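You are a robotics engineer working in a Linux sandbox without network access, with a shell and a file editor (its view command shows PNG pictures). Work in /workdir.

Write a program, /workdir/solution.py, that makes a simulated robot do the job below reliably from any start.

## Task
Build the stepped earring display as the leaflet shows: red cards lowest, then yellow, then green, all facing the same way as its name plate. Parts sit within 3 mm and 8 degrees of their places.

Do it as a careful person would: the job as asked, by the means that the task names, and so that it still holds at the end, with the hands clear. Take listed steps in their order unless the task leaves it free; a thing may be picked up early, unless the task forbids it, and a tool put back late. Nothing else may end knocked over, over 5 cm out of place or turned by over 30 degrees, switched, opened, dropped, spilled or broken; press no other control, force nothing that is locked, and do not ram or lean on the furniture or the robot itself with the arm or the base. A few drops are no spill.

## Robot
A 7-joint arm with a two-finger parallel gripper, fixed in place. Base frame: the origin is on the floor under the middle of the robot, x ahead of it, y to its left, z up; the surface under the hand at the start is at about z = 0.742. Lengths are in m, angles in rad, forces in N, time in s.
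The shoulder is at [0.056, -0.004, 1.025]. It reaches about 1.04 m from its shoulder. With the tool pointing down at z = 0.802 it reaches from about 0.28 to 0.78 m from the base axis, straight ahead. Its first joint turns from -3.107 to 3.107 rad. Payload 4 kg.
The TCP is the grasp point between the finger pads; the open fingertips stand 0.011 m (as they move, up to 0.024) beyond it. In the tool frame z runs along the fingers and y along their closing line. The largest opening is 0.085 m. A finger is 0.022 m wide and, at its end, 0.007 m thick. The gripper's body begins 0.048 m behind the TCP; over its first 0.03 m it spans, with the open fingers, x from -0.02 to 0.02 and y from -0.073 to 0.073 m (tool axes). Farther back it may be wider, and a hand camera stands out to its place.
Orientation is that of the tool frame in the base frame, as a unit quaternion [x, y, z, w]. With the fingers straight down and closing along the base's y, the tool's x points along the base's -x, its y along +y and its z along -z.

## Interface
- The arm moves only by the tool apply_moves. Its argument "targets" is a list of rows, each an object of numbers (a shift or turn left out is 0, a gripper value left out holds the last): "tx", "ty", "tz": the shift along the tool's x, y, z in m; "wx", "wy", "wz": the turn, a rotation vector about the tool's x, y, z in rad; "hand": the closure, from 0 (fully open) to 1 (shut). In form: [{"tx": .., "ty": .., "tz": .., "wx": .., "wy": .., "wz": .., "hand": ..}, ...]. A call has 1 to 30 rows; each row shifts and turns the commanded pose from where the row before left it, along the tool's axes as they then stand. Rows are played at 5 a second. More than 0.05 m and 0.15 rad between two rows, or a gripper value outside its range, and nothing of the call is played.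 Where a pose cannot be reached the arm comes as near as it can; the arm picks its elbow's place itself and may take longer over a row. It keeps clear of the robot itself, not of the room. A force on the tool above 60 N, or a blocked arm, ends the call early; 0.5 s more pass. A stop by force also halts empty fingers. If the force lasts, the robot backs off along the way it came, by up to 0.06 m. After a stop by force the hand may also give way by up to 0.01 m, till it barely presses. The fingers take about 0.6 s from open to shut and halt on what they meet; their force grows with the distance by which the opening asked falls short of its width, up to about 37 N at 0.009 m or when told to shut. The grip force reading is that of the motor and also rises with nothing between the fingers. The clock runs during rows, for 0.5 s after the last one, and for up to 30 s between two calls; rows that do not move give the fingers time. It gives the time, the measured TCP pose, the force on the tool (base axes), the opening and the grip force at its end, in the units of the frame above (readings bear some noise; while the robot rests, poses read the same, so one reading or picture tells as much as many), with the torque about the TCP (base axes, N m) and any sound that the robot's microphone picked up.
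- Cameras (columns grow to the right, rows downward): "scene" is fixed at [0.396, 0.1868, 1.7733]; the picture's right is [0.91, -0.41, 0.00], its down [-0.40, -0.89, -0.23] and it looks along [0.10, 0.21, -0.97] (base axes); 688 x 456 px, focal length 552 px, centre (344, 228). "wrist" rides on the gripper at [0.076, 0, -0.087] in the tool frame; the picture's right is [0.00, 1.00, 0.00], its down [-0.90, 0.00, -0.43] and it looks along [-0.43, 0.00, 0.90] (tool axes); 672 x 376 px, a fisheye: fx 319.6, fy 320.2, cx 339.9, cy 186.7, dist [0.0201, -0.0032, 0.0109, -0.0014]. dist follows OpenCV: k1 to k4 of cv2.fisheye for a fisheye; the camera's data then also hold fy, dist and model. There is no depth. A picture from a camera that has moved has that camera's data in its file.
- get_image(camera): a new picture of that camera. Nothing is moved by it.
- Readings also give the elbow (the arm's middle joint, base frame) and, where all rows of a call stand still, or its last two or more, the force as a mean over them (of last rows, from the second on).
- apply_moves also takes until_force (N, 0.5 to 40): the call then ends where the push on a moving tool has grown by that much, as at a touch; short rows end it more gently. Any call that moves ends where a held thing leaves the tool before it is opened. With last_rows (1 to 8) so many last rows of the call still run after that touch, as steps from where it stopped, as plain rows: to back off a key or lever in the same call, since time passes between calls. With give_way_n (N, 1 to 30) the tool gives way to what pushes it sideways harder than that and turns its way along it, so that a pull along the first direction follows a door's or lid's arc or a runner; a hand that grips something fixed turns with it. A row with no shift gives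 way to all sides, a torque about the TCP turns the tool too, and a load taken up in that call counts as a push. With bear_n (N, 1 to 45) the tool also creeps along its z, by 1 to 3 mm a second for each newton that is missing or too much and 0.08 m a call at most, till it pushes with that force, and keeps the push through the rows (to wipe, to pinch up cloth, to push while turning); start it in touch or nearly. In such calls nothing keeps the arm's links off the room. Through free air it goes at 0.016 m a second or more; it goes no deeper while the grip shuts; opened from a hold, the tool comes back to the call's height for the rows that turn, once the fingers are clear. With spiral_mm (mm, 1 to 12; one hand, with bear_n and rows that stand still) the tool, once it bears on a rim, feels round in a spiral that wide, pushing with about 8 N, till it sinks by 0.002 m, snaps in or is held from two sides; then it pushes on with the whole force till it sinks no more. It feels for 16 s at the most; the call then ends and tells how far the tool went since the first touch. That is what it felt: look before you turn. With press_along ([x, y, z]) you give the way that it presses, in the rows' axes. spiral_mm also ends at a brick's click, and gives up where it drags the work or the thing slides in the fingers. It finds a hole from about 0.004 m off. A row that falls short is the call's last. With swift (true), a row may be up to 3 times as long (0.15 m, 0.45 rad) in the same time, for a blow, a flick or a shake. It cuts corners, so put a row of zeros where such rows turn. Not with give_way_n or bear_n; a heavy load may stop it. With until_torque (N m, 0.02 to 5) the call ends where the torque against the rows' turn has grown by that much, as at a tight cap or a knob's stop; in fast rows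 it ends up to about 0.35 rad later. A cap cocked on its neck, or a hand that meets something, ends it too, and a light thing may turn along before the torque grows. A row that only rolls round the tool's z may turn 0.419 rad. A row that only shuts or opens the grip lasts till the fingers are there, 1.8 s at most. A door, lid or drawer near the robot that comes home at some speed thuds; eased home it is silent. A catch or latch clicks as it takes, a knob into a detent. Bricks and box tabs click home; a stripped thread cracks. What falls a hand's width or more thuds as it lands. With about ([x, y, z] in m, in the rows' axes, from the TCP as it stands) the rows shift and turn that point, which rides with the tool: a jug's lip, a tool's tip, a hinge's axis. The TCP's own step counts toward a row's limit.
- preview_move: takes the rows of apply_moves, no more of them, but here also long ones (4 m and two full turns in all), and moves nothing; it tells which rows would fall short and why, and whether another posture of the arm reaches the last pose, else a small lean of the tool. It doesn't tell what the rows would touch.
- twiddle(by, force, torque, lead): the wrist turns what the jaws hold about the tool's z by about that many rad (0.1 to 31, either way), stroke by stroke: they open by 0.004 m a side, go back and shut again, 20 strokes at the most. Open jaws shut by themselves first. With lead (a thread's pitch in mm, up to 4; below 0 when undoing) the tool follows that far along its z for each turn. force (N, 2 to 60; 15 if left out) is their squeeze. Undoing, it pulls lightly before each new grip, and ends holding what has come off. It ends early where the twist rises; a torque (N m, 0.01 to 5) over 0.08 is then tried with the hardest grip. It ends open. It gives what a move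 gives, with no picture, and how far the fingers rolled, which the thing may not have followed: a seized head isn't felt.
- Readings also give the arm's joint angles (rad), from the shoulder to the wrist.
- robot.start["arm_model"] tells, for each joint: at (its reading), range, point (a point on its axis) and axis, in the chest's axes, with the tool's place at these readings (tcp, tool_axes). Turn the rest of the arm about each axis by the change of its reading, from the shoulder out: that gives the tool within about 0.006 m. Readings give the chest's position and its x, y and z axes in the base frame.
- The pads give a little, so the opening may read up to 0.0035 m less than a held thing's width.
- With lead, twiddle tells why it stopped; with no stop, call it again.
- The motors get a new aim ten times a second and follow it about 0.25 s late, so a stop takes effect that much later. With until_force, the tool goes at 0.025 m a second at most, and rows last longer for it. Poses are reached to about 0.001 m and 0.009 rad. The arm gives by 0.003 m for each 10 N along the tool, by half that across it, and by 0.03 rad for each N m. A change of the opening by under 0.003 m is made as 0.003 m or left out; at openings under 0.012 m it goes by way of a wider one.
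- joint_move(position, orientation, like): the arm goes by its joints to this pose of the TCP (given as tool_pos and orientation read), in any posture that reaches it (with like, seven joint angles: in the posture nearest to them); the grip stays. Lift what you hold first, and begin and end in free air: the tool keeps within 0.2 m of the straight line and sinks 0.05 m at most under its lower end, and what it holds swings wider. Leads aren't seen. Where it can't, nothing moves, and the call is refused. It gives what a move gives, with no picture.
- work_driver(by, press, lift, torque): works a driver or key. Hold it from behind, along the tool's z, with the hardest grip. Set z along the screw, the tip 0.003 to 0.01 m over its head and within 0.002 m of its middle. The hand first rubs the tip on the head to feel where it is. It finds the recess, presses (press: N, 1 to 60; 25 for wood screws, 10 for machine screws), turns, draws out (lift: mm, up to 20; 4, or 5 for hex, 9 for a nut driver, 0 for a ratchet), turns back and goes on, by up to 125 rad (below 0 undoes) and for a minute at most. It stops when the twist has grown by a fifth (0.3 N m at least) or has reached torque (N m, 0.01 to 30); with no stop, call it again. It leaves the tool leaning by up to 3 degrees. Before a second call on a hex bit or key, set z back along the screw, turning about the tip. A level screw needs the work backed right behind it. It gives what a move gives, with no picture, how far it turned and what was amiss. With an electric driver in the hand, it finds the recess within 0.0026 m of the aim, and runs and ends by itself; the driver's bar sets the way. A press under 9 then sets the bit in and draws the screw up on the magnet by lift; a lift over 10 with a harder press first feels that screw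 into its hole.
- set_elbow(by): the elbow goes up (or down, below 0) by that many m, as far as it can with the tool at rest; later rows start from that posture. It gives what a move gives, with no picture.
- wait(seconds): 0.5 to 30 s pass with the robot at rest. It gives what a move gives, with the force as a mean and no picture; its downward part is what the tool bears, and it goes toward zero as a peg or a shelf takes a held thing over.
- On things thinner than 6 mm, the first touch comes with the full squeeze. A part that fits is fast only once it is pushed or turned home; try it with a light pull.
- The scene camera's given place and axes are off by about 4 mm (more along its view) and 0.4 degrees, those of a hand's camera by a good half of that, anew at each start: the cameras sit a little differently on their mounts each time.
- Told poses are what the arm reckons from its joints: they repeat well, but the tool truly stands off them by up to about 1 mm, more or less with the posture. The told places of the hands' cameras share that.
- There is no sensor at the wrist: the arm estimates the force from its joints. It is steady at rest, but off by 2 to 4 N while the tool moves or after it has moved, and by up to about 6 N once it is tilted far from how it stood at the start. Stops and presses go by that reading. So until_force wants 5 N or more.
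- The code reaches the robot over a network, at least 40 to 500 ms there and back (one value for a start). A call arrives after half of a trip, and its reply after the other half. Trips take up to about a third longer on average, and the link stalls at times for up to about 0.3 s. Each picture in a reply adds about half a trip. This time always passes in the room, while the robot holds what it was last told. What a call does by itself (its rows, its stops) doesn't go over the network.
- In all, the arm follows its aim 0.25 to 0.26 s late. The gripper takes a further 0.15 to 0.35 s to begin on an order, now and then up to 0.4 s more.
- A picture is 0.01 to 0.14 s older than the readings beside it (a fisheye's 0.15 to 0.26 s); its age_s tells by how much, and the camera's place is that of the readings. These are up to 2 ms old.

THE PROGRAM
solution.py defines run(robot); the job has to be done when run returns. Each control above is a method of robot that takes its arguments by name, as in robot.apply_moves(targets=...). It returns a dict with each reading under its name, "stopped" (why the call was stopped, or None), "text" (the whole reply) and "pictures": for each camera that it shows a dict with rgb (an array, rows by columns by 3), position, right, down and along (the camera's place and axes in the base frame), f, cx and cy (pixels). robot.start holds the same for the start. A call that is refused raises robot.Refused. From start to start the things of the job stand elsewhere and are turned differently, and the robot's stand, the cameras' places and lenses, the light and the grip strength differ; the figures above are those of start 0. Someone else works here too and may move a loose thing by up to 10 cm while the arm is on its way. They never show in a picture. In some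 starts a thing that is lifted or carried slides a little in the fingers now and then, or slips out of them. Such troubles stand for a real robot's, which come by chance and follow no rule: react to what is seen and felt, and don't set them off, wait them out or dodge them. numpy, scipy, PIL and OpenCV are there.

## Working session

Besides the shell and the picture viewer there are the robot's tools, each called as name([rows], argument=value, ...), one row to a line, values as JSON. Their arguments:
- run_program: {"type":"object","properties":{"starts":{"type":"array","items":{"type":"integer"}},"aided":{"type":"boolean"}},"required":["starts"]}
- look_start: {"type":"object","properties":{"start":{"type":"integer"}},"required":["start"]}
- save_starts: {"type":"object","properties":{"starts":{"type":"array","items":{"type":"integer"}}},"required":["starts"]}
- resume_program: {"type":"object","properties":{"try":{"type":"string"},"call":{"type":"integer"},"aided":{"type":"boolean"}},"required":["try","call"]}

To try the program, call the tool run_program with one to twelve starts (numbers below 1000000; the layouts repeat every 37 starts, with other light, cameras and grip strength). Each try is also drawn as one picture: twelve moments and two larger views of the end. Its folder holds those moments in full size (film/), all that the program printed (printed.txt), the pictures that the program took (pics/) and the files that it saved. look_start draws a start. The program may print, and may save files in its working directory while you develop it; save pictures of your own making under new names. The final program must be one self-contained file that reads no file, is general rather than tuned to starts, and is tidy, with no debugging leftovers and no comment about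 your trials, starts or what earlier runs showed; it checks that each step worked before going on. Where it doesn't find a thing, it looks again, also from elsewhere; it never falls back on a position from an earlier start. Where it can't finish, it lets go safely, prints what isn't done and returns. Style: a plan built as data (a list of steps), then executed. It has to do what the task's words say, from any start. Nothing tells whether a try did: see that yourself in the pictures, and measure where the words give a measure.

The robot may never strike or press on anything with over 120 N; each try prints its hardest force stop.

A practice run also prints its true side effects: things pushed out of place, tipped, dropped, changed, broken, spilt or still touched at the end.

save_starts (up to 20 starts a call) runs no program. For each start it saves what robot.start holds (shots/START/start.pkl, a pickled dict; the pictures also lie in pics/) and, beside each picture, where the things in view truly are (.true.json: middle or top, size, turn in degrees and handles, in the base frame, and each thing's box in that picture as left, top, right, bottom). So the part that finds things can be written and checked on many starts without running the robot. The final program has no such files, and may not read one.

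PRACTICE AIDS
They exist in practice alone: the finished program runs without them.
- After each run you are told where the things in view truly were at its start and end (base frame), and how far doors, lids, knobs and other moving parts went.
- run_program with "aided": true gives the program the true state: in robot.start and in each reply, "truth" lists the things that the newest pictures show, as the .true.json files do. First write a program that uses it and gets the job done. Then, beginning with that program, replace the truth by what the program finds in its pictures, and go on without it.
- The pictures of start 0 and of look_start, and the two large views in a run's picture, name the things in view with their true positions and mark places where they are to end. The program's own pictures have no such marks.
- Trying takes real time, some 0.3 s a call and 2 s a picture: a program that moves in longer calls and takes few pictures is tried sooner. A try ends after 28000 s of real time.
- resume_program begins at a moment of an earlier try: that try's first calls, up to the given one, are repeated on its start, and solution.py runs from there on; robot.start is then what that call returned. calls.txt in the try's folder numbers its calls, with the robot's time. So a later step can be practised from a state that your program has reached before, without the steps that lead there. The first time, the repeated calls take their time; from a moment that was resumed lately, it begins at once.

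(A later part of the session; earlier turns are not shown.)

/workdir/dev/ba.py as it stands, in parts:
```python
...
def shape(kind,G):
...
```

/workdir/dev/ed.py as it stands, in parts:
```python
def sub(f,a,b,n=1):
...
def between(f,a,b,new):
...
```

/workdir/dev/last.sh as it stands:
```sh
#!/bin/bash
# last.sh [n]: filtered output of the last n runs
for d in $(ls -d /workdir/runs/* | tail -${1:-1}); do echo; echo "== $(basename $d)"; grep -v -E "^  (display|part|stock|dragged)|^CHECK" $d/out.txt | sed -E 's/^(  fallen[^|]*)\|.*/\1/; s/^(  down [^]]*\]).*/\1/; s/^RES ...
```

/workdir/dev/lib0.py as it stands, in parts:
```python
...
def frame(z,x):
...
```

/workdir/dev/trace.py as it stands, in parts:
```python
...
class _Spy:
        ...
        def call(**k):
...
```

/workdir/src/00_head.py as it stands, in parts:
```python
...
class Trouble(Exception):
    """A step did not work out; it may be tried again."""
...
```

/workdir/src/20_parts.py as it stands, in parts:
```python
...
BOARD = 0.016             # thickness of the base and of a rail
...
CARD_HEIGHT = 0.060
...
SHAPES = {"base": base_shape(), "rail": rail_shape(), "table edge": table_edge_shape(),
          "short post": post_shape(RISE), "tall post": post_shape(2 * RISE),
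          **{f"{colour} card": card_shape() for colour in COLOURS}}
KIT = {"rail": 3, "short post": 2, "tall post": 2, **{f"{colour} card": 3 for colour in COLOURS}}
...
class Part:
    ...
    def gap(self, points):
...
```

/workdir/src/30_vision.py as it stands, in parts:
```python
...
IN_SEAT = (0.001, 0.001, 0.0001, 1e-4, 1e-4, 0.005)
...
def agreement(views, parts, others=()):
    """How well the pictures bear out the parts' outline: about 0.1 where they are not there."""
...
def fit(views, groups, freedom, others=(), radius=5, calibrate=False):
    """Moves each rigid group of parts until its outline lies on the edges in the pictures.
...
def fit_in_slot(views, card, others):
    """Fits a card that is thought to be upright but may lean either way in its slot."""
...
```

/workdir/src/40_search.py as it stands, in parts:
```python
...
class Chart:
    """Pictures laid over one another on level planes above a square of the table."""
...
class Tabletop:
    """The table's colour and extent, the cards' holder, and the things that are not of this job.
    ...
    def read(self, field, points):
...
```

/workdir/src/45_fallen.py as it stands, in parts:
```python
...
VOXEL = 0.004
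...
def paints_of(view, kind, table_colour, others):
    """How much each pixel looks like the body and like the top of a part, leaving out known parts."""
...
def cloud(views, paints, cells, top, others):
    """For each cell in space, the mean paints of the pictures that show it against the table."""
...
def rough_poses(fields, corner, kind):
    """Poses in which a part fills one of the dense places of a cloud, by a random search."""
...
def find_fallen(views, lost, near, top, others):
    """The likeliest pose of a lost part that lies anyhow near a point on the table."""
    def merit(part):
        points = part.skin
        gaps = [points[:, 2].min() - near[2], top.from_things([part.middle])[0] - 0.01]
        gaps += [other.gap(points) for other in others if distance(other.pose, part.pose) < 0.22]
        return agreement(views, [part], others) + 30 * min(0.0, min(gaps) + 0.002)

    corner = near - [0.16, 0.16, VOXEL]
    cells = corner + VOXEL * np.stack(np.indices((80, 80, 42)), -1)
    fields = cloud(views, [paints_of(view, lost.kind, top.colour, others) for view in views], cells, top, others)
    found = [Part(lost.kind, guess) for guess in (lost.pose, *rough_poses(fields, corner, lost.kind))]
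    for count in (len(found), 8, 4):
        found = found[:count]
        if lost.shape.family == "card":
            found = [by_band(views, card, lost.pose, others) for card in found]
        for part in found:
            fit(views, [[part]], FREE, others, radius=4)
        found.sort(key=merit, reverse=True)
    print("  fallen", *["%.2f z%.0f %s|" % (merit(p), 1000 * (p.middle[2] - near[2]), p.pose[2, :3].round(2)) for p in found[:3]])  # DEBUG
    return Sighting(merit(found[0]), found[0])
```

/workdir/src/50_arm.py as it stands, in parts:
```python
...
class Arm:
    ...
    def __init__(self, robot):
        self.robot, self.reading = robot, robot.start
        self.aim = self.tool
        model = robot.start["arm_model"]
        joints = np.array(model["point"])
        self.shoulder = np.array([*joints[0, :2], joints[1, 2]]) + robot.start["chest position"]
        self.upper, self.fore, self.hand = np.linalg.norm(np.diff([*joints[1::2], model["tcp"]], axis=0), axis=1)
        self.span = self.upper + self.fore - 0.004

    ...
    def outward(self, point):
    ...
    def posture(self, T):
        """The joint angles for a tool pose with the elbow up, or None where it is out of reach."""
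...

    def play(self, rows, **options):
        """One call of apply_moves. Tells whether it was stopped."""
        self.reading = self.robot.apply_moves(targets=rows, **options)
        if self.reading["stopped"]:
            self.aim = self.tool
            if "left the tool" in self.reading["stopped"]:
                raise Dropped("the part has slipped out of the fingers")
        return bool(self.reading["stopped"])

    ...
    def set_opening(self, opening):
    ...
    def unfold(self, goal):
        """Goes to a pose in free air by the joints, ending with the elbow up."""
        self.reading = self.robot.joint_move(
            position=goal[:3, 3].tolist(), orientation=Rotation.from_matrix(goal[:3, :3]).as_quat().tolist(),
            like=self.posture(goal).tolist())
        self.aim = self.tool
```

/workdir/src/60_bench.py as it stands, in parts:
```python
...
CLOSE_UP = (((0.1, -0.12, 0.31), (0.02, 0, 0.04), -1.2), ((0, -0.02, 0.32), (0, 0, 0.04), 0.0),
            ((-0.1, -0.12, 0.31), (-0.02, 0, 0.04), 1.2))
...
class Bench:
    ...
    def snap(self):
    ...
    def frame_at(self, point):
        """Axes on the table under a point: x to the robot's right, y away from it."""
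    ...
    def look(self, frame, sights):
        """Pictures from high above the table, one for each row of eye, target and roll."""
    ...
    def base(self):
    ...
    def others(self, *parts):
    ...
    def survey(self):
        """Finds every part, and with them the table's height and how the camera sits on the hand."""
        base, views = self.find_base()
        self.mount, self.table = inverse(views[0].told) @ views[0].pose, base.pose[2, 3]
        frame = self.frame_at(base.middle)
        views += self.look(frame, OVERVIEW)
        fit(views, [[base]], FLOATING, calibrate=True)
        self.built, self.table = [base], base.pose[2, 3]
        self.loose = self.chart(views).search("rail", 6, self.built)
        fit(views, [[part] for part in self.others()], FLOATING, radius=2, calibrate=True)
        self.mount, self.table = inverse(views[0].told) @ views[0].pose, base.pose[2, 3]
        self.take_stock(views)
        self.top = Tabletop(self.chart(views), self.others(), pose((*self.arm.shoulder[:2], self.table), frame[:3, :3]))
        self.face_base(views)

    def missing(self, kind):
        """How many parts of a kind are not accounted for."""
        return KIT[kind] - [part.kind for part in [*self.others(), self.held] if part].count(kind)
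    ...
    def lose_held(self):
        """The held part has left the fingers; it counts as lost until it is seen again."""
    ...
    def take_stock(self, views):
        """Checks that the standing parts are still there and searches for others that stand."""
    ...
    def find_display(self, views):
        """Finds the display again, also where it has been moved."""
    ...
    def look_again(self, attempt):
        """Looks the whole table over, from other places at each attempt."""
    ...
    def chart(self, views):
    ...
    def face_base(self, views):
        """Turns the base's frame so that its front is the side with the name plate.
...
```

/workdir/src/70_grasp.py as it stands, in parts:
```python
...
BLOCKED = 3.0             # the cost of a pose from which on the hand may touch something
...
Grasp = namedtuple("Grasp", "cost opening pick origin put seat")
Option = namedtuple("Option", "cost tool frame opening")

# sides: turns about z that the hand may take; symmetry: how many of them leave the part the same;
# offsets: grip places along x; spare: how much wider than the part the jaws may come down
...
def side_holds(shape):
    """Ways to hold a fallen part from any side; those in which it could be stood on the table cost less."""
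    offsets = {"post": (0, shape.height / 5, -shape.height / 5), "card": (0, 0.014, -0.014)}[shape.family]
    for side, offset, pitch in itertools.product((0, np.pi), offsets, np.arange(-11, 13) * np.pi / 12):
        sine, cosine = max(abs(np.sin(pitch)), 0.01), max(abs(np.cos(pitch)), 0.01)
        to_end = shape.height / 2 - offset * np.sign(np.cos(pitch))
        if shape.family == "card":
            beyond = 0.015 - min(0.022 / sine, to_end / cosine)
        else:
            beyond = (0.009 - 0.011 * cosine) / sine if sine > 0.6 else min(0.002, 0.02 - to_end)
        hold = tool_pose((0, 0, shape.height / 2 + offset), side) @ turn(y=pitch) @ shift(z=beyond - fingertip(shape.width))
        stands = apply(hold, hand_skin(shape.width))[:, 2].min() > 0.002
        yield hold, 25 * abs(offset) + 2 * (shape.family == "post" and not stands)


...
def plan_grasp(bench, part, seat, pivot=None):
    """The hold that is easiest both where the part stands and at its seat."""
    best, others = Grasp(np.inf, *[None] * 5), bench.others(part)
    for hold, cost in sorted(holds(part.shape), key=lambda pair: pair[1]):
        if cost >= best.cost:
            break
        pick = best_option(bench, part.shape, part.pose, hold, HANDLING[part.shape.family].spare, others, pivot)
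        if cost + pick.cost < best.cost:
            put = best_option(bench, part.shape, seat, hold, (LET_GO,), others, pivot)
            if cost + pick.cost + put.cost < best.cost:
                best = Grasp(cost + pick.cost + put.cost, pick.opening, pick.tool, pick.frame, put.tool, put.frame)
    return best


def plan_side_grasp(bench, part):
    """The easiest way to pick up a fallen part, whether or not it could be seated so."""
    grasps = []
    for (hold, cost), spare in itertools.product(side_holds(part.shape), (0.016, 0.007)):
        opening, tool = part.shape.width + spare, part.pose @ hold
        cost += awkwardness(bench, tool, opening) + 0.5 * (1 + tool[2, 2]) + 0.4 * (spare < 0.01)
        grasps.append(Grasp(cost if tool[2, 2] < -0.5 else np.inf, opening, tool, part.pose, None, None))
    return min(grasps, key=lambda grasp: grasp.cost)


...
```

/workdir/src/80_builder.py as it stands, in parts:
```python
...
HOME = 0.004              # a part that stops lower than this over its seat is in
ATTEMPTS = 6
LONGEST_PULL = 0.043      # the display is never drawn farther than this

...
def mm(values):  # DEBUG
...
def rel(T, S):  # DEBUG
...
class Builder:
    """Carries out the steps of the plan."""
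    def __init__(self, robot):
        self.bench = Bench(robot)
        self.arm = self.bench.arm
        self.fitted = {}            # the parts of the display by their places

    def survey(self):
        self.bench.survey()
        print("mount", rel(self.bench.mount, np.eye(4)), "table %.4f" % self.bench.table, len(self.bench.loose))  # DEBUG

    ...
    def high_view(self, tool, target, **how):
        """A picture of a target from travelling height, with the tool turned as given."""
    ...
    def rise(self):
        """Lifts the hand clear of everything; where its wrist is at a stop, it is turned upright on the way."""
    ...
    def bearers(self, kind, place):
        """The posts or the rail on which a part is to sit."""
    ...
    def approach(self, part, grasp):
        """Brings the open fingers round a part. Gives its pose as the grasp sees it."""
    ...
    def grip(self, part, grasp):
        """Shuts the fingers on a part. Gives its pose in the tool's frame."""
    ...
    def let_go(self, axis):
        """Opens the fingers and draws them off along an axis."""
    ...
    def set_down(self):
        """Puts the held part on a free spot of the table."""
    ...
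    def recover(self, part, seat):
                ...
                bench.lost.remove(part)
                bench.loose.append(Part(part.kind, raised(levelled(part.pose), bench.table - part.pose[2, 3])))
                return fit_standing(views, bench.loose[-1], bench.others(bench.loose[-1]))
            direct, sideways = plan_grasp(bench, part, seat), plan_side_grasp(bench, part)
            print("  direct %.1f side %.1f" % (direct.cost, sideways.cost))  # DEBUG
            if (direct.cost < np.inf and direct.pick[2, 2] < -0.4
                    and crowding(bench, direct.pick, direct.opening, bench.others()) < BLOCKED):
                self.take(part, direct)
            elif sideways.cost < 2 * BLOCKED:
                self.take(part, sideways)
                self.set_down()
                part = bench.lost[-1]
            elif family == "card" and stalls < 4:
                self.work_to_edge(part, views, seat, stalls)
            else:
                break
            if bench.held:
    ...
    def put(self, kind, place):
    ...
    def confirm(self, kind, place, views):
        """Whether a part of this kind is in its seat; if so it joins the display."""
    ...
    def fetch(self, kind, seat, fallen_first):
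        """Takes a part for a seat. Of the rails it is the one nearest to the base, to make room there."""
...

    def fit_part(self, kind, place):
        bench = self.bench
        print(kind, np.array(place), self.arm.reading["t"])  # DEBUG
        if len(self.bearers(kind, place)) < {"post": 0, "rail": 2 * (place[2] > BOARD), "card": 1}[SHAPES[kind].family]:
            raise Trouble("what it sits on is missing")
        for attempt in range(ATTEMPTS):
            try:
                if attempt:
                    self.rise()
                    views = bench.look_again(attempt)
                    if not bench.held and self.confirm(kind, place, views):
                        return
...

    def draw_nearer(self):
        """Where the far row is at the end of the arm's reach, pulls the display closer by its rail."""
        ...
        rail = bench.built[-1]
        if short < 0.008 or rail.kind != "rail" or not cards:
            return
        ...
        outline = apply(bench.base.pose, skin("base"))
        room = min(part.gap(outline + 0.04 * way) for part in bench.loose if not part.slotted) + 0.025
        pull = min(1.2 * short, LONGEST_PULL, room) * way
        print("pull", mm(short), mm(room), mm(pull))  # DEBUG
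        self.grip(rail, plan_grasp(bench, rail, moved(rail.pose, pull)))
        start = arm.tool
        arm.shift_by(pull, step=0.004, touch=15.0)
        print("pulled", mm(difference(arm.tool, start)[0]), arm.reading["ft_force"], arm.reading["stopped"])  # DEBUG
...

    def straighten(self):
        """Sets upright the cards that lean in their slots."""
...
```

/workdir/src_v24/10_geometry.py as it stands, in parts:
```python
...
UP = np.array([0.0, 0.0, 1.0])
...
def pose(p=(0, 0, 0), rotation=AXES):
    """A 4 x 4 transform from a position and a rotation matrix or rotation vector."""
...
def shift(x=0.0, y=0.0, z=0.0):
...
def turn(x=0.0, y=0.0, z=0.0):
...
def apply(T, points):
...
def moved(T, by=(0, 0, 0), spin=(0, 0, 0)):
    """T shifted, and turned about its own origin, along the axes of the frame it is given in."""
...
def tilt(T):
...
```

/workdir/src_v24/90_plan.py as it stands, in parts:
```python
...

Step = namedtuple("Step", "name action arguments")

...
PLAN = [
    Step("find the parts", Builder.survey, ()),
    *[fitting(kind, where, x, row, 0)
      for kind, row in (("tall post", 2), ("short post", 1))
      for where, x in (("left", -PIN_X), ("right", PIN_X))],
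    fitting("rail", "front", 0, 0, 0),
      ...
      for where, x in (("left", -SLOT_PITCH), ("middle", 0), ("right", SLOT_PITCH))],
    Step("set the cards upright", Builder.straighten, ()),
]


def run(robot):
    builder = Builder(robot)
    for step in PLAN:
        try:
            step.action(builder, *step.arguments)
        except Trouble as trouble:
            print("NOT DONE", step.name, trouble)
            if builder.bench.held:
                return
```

resume_program(try="020_start50", call=124)

```text
start 50: the program ran to its end; ended at 562 s after 127 calls; force stops 0; side effects: none; picture: runs/042_start50/film.png
truly, at the start (base frame, m): display base middle [0.394, 0.483, 0.758], turned -32.0 degrees; short post middle [0.526, 0.322, 0.765], turned 149.0 degrees; short post middle [0.581, 0.288, 0.765], turned 117.0 degrees; tall post middle [0.529, 0.128, 0.78], turned -2.0 degrees; tall post middle [0.604, 0.482, 0.78], turned -79.0 degrees; card rail middle [0.199, 0.313, 0.751], turned -27.0 degrees; card rail middle [0.234, 0.365, 0.751], turned -28.0 degrees; card rail middle [0.311, 0.376, 0.751], turned -30.0 degrees; red earring card middle [0.076, 0.574, 0.778], turned -30.0 degrees; red earring card middle [0.082, 0.432, 0.778], turned -30.0 degrees; red earring card middle [0.172, 0.588, 0.778], turned -30.0 degrees; yellow earring card middle [0.016, 0.471, 0.778], turned -30.0 degrees; yellow earring card middle [0.142, 0.536, 0.778], turned -30.0 degrees; yellow earring card middle [0.137, 0.678, 0.778], turned -30.0 degrees; green earring card middle [0.046, 0.522, 0.778], turned -30.0 degrees; green earring card middle [0.107, 0.626, 0.778], turned -30.0 degrees
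truly, at the end (base frame, m): display base middle [0.394, 0.484, 0.758], turned -32.0 degrees; short post middle [0.48, 0.251, 0.765], turned -111.0 degrees; short post middle [0.305, 0.54, 0.781], turned -172.0 degrees; tall post middle [0.334, 0.586, 0.796], turned -34.0 degrees; tall post middle [0.512, 0.475, 0.796], turned -21.0 degrees; card rail middle [0.199, 0.313, 0.751], turned -27.0 degrees; card rail middle [0.234, 0.365, 0.751], turned -28.0 degrees; card rail middle [0.311, 0.376, 0.751], turned -30.0 degrees; red earring card middle [0.076, 0.574, 0.778], turned -30.0 degrees; red earring card middle [0.082, 0.432, 0.778], turned -30.0 degrees; red earring card middle [0.172, 0.588, 0.778], turned -30.0 degrees; yellow earring card middle [0.016, 0.471, 0.778], turned -30.0 degrees; yellow earring card middle [0.142, 0.536, 0.778], turned -30.0 degrees; yellow earring card middle [0.137, 0.678, 0.778], turned -30.0 degrees; green earring card middle [0.046, 0.522, 0.778], turned -30.0 degrees; green earring card middle [0.107, 0.626, 0.778], turned -30.0 degrees
cpu 99 pics 46
```

```bash
cd /workdir && dev/last.sh 3 9
```

```text
== 040_start62

tall post [0.1 0.06 0.02] 396.9
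R fallen 0.69 z11 [0.84 0.55 0. ]; found 12 [644.7 81.2 744.8]; direct 32.6 side 2.0; shut 21.6 [-2.0, -0.2, 0.9]; slide 0.0 0.60 0.60 held 13 0.62 21.6 ; set down [534.5 -37.5 759.8] [ 0. 0. -1.] [1. 0. 0.]; touched 0.2;
R fallen 0.75 z11 [ 1. -0. -0.]; found 18 [536.6 -36.7 744.4]; direct 8.4 side 0.0; shut 22.0 [-1.6, 0.8, 1.4]; slide 0.0 0.61 0.61 held 19 0.66 22.0 ; set down [734.5 82.5 768.6] [ 0.97 -0. -0.26] [ 0. -0. 1.]; touched 0.2;
R fallen 0.85 z30 [-0. 0. 1.]; found 24 [742.3 69.7 763.8]; take cost 0.0 pitch -0 lean 0.0 0.0; shut 22.0 [0.3, -1.9, -0.6]; slide 0.0 0.57 0.57 held 27 0.58 22.0 ; slide 0.7 0.48 0.52 held 28 0.50 22.0 ; slide 0.0 0.42 0.42 held 29 0.43 22.0 ; down [-0.2 0.6 0.8 1.9 -2.3 3.7]; PLACED 31 [-0.6 0.3 0. -0. -0. -0. ] 0.60 0.62;
== 041_start9

short post [-0.1 0. 0.02] 267.4
R fallen 0.44 z12 [0.88 0.47 0. ]; found 12 [617.5 163.7 758.3]; direct 22.5 side 1.2; shut 21.6 [0.1, -0.8, 1.2]; slide 0.0 0.62 0.62 held 13 0.64 21.6 ; set down [612.7 48.4 770.6] [ 0.87 0. -0.5 ] [-0. -0. 1.]; touched 13.6;
R fallen 0.79 z15 [0. 0. 1.]; found 18 [612.7 34.5 761.4]; take cost 0.5 pitch -0 lean 0.0 0.0; shut 21.6 [0.2, -0.4, 0.2]; slide 0.0 0.47 0.47 held 21 0.48 21.6 ; slide 7.0 0.14 0.56 held 22 0.57 21.6 SLID; slide 0.0 0.51 0.51 held 23 0.51 21.6 ; down [ 1.1 0.6 30.8 7.8 -3.7 0.7]; slide 0.0 0.42 0.42 held 24 0.45 21.6 ; down [-0.2 -0.4 31.2 2.6 -5.7 1.8]; slide 0.0 0.44 0.44 held 25 0.47 21.6 ; down [ 0.3 -0.1 30.2 -0.9 -3.9 -1.9]; slide 0.0 0.46 0.46 held 26 0.48 21.6 ; down [-0.3 -0.3 29.9 -1. 0.7 -0.9]; slide 0.0 0.51 0.51 held 27 0.51 21.6 ; down [-0.3 -0. 30.2 -1.9 3.5 0.4];
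TROUBLE the short post does not go into its seat slide 1.4 0.27 0.47 held 36 0.46 21.6 SLID;
TROUBLE the part has met something on its way down set down [572.7 48.4 785.1] [-0. 0. -1.] [0. 0. 1.]; touched -1.4;
R fallen 0.77 z15 [ 0. -0. 1.]; found 49 [572.9 45.8 761.2]; take cost 0.5 pitch -0 lean 0.0 0.0; shut 22.0 [0.7, -0.2, 0.6]; slide 0.0 0.57 0.57 held 52 0.56 22.0 ; slide 0.0 0.46 0.46 held 53 0.56 22.0 ; slide 0.0 0.53 0.53 held 54 0.54 22.0 ; down [ 0. -0.3 29.2 -3.8 4.3 -1.1]; slide 0.0 0.47 0.47 held 55 0.49 22.0 ; down [ 0. -0.5 29.1 -1.3 -3.7 1.4]; slide 0.0 0.50 0.50 held 56 0.53 22.0 ; down [-0.3 -0.3 28.8 -0.1 -2.1 -0.5]; slide 0.0 0.53 0.53 held 57 0.55 22.0 ; down [-0. 0.4 28.8 4.1 4.8 1.5]; slide 0.0 0.48 0.48 held 58 0.50 22.0 ; down [ 0.2 0. 28.9 4.9 2. 1.7];
TROUBLE the short post does not go into its seat slide 0.0 0.52 0.52 held 67 0.58 22.0 ; slide 0.0 0.28 0.28 held 68 0.35 22.0 ; down [ 0.8 0.4 29.8 -4.3 -5. -8.9]; slide 0.0 0.50 0.50 held 69 0.51 22.0 ; down [-0.1 -0.6 29.3 2. -5.1 0.9]; slide 0.0 0.40 0.40 held 70 0.42 22.0 ; down [ 0.3 -0.6 29.6 -2.4 1.2 -2. ]; slide 0.0 0.42 0.42 held 71 0.47 22.0 ; down [-0.2 0.2 28.8 -1.5 2.9 -1.4]; slide 0.0 0.53 0.53 held 72 0.53 22.0 ; down [ 0.3 -0.2 29.1 1.2 4. 8.1];
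TROUBLE the short post does not go into its seat

== 042_start50

short post [-0.1 0. 0.02] 282.4
R fallen 0.25 z153 [-0.66 0.75 0.01]; fallen 0.14 z125 [ 0.34 -0.07 -0.94]; fallen 0.14 z136 [-0.1 0.35 0.93]; fallen 0.13 z46 [-0.01 -0.02 -1. ]; fallen 0.58 z27 [-0.35 0.94 0.02]; fallen 0.10 z18 [ 0.65 -0.76 -0.03]; fallen 0.17 z131 [-0.79 0.58 -0.22]; fallen 0.31 z156 [-0.27 0.96 0.04]; fallen 0.06 z21 [ 0.34 0.81 -0.48]; fallen 0.56 z27 [0.52 0.85 0. ]; found 25 [307.8 563.7 768.8]; direct inf side 3.7; shut 21.6 [2.8, -0.4, 0.1]; slide 0.0 0.44 0.44 held 26 0.45 21.6 ; set down [488.7 237.8 773.6] [ 0. 0. -1.] [ 0.97 0. -0.26]; touched 0.3;
R fallen 0.63 z11 [-0.87 0.5 0.01]; found 31 [489.9 234.1 752.3]; direct 7.7 side 0.1; shut 22.1 [2.8, -1.5, 2.0]; slide 0.0 0.43 0.43 held 32 0.55 22.1 ; set down [488.7 237.8 766.2] [ 0.87 0. -0.5 ] [0. 0. 1.]; touched 1.5;
R fallen 0.79 z15 [-0. 0. 1.]; found 37 [480.7 251. 756.7]; take cost 0.5 pitch -0 lean 0.0 0.0; shut 21.6 [2.2, 0.3, 1.4]; slide 0.0 0.18 0.18 held 40 0.38 21.6 ; slide 9.8 0.10 0.59 held 41 0.61 21.6 SLID; slide 0.0 0.53 0.53 held 42 0.55 21.6 ; down [ 0.4 -0.3 11.2 6.3 4.2 -1.8]; slide 0.0 0.55 0.55 held 43 0.57 21.6 ; down [-1. 0.5 -2.6 -1.8 -0. -1.9]; PLACED 45 [-0.2 0.4 0. -0. -0. 0. ] 0.71 0.74;
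```

```bash
cd /workdir && cp -r src src_v42 && cat runs/01[78]_*/out.txt | grep ^CHECK | awk '{k=$3; if($2=="rail")k="rail"; v=$NF; n[k]++; if(!(k in m)||v<m[k])m[k]=v; s[k]+=v} END{for(k in n)print k,n[k],m[k],s[k]/n[k]}'; cat runs/01[78]_*/out.txt | grep ^CHECK | grep post | awk '{print $NF}' | sort -n | head -12 | xargs
cat > /tmp/e.py <<'E'
exec(open('/workdir/dev/ed.py').read())
between('80_builder.py','    def fit_part(self','    def draw_nearer','''    def is_seated(self, kind, place):
        """Looks at a part that has just been let go, from close by and from above."""
        seat = self.seat(kind, place)
        aside = -0.055 * np.sign(seat[:3, 1] @ self.arm.outward(seat[:3, 3])) * (SHAPES[kind].family == "card")
        views = [self.bench.snap(), self.high_view(self.arm.aim, apply(seat, (0, aside, 0)), opening=0.06)]
        return self.confirm(kind, place, views)

    def try_to_fit(self, kind, place, attempt):
        """One attempt at a part. After the first, the whole table is looked over anew."""
        bench = self.bench
        if attempt:
            self.rise()
            views = bench.look_again(attempt)
            if self.confirm(kind, place, views):
                return
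            bench.take_stock(views)
        if bench.held and (bench.held.kind != kind or attempt % 3 == 2):
            self.set_down()
        if not bench.held:
            self.fetch(kind, self.seat(kind, place), fallen_first=attempt < ATTEMPTS - 2)
        self.put(kind, place)
        if not self.is_seated(kind, place):
            raise Trouble(f"the {kind} is not seen in its seat")

    def fit_part(self, kind, place):
        if place in self.fitted:
            return
        print(kind, np.array(place), self.arm.reading["t"])  # DEBUG
        needed = {"post": 0, "rail": 2 * (place[2] > BOARD), "card": 1}[SHAPES[kind].family]
        if len(self.bearers(kind, place)) < needed:
            raise Trouble("what it sits on is missing")
        for attempt in range(ATTEMPTS):
            try:
                return self.try_to_fit(kind, place, attempt)
            except Trouble as trouble:
                self.note(trouble)
        raise Trouble(f"{ATTEMPTS} attempts have failed")

    def note(self, trouble):
        print(f"Noticed: {trouble}.")
        if isinstance(trouble, Dropped):
            self.bench.lose_held()

''')
between('80_builder.py','    def straighten(self',None,'''    # finishing

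    def inspect(self):
        """Measures the display from close by. A card that is not in its slot counts as lost again."""
        bench = self.bench
        self.withdraw()
        views = bench.look(bench.frame_at(bench.base.middle), CLOSE_UP)
        bench.find_display(views)
        for rail in (part for part in bench.built if part.kind == "rail"):
            fit(views, [[rail]], IN_SEAT, bench.built, radius=2)
        for place, card in self.cards():
            card.pose = self.seat(card.kind, place)
            fit_in_slot(views, card, bench.others(card))
        for place, card in self.fitted.items():  # DEBUG
            print("CHECK", card.kind, rel(card.pose @ shift(z=card.shape.height / 2), bench.base.pose @ shift(*place) @ shift(z=card.shape.height / 2)), "%.2f" % agreement(views, [card], bench.others(card)))  # DEBUG
        print("LEAN", *["%.0f" % (1000 * tilt(card.pose)) for _, card in self.cards()], "| off", *["%.1f" % (1000 * self.offset(place)) for place, _ in self.cards()])  # DEBUG
        for place, card in self.cards():
            if agreement(views, [card], bench.others(card)) < 0.4:
                bench.built.remove(self.fitted.pop(place))
                bench.lost.append(Part(card.kind, card.pose))

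    def cards(self):
        return [(place, part) for place, part in self.fitted.items() if part.slotted]

    def offset(self, place):
        """How far the middle of a fitted part is from where it belongs."""
        part = self.fitted[place]
        return np.linalg.norm(part.middle - apply(self.bench.base.pose, place + part.shape.height / 2 * UP))

    def straighten(self):
        """Sets upright the cards that lean in their slots, by shutting the fingers loosely round them."""
        for limit in (0.04, 0.055, 0.07):
            self.inspect()
            leaning = [(place, card) for place, card in self.cards()
                       if tilt(card.pose) > limit or self.offset(place) > 0.8 * TOLERANCE]
            if not leaning:
                return
            for place, card in leaning:
                card.pose = self.seat(card.kind, place)
                grasp = plan_grasp(self.bench, card, card.pose, pivot=CARD_HEIGHT - 0.009)
                if grasp.cost < np.inf:
                    self.approach(card, grasp)
                    self.arm.set_opening(card.shape.width + 0.001 + 0.018 * tilt(grasp.origin))
                    print("  caged", mm(self.arm.opening), self.arm.reading["ft_force"])  # DEBUG
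                    self.let_go(grasp.origin[:3, 2])

    def check(self):
        self.inspect()
        faults = [f"a {part.kind} is off its place" for place, part in self.fitted.items()
                  if self.offset(place) > TOLERANCE or tilt(part.pose) > np.radians(8)]
        kinds = [part.kind for part in self.fitted.values()]
        faults += [f"a {kind} is missing" for kind in KIT if kinds.count(kind) < KIT[kind]]
        if faults:
            raise Trouble(", ".join(faults))

    def withdraw(self):
        """Puts down what is still held, and takes the hand clear."""
        self.rise()
        if self.bench.held:
            self.set_down()


''')
sub('80_builder.py','''ATTEMPTS = 6
''','''TOLERANCE = 0.003
ATTEMPTS = 6
''')
sub('80_builder.py','''        self.bench.survey()
''','''        if not self.bench.top:
            self.bench.survey()
''')
sub('60_bench.py','''        self.top = Tabletop(self.chart(views), self.others(), pose((*self.arm.shoulder[:2], self.table), frame[:3, :3]))
        self.face_base(views)
''','''        self.face_base(views)
        under_robot = pose((*self.arm.shoulder[:2], self.table), frame[:3, :3])
        self.top = Tabletop(self.chart(views), self.others(), under_robot)
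''')
sub('80_builder.py','''        self.fitted = {}            # the parts of the display by their places
''','''        self.fitted = {}            # the parts of the display by their places
        self.pulled = False
''')
sub('80_builder.py','if short < 0.008 or rail.kind != "rail" or not cards:','if short < 0.008 or rail.kind != "rail" or not cards or self.pulled or bench.held:')
sub('80_builder.py','''        room = min(part.gap(outline + 0.04 * way) for part in bench.loose if not part.slotted) + 0.025
''','''        room = min([1.0, *(part.gap(outline + 0.04 * way) for part in bench.loose if not part.slotted)]) + 0.025
''')
sub('80_builder.py','''        self.grip(rail, plan_grasp(bench, rail, moved(rail.pose, pull)))
        start = arm.tool
''','''        grasp = plan_grasp(bench, rail, moved(rail.pose, pull))
        if grasp.cost == np.inf:
            return
        self.grip(rail, grasp)
        start, self.pulled = arm.tool, True
''')
between('90_plan.py','''    Step("set the cards''',None,'''    Step("set the cards upright", Builder.straighten, ()),
    Step("check the display", Builder.check, ()),
]


def execute(builder, plan):
    """Carries out what is still open of a plan. Gives the steps that have failed, with the reasons."""
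    failed = []
    for step in plan:
        try:
            if failed:
                builder.rise()
            step.action(builder, *step.arguments)
        except Trouble as trouble:
            builder.note(trouble)
            failed.append(f"{step.name} ({trouble})")
            if not builder.bench.top:
                return [*failed, "all further steps"]
    return failed


def run(robot):
    builder = Builder(robot)
    for _ in range(PASSES):
        failed = execute(builder, PLAN)
        if not failed:
            print("The display is built.")
            return
        execute(builder, [Step("let go and draw back", Builder.withdraw, ())] * 2)
    print("Not done:", *failed, sep="\\n  ")
''')
sub('90_plan.py','''Step = namedtuple''','''PASSES = 3                # how often the plan is gone through at most

Step = namedtuple''')
sub('50_arm.py','''        self.reading = self.robot.apply_moves(targets=rows, **options)
''','''        self.call(self.robot.apply_moves, targets=rows, **options)
''')
sub('50_arm.py','''    def play(self''','''    def call(self, control, **arguments):
        try:
            self.reading = control(**arguments)
        except self.robot.Refused as refusal:
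            raise Trouble(f"a move was refused ({refusal})") from refusal

    def play(self''')
between('50_arm.py','''        self.reading = self.robot.joint_move(''','''        self.aim = self.tool


''','''        self.call(self.robot.joint_move, position=goal[:3, 3].tolist(), like=self.posture(goal).tolist(),
                  orientation=Rotation.from_matrix(goal[:3, :3]).as_quat().tolist())
''')
# rails
sub('45_fallen.py','''    corner = near - [0.16, 0.16, VOXEL]
    cells = corner + VOXEL * np.stack(np.indices((80, 80, 42)), -1)
    fields = cloud(views, [paints_of(view, lost.kind, top.colour, others) for view in views], cells, top, others)
    found = [Part(lost.kind, guess) for guess in (lost.pose, *rough_poses(fields, corner, lost.kind))]
''','''    if lost.kind == "rail":
        guesses = [guess @ turn(y=slope) for height in np.arange(0, 0.1, 0.015) for slope in (0, 0.15, -0.15)
                   for guess in Chart(views, near + height * UP, 0.25).guesses("rail", 3)]
    else:
        cells = near - [0.16, 0.16, VOXEL] + VOXEL * np.stack(np.indices((80, 80, 42)), -1)
        fields = cloud(views, [paints_of(view, lost.kind, top.colour, others) for view in views], cells, top, others)
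        guesses = rough_poses(fields, cells[0, 0, 0], lost.kind)
    found = [Part(lost.kind, guess) for guess in (lost.pose, *guesses)]
''')
sub('70_grasp.py','''    offsets = {"post": (0, shape.height / 5, -shape.height / 5), "card": (0, 0.014, -0.014)}[shape.family]
''','''    offsets = {"post": (0, shape.height / 5, -shape.height / 5), "card": (0, 0.014, -0.014), "rail": ()}[shape.family]
''')
sub('70_grasp.py','''25 * abs(offset) + 2 * (shape.family == "post" and not stands)''','''25 * abs(offset) + (shape.family == "post") * (0.6 * abs(pitch) if stands else 3)''')
sub('70_grasp.py','''    grasps = []
''','''    grasps = [NO_GRASP]
''')
sub('70_grasp.py','''best, others = Grasp(np.inf, *[None] * 5), ''','''best, others = NO_GRASP, ''')
sub('70_grasp.py','''Option = namedtuple("Option", "cost tool frame opening")
''','''Option = namedtuple("Option", "cost tool frame opening")
NO_GRASP = Grasp(np.inf, None, None, None, None, None)
''')
sub('80_builder.py','elif sideways.cost < 2 * BLOCKED:','elif sideways.cost < 2.3 * BLOCKED:')
E
python /tmp/e.py; ./build.sh; cat dev/sum.sh
```

```text
rail 229 0.69 0.793493
card 671 0.26 0.737481
post 307 -0.20 0.343746
-0.20 -0.16 -0.11 -0.11 -0.10 -0.10 -0.09 -0.08 -0.07 -0.06 -0.06 -0.06
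#!/bin/bash
for d in /workdir/runs/$1*; do echo "== $(basename $d)"; awk '/^(tall|short|rail|red|green|yellow) /{cur=$0;shown=0} /TROUBLE|NOT DONE|SLID|^pull|Error|RESCUE/{if(!shown){print cur;shown=1}; print substr($0,1,150)}' $d/out.txt; echo "spirals $(grep -c SPIRAL $d/out.txt) placed $(grep -c PLACED $d/out.txt)"; done
```

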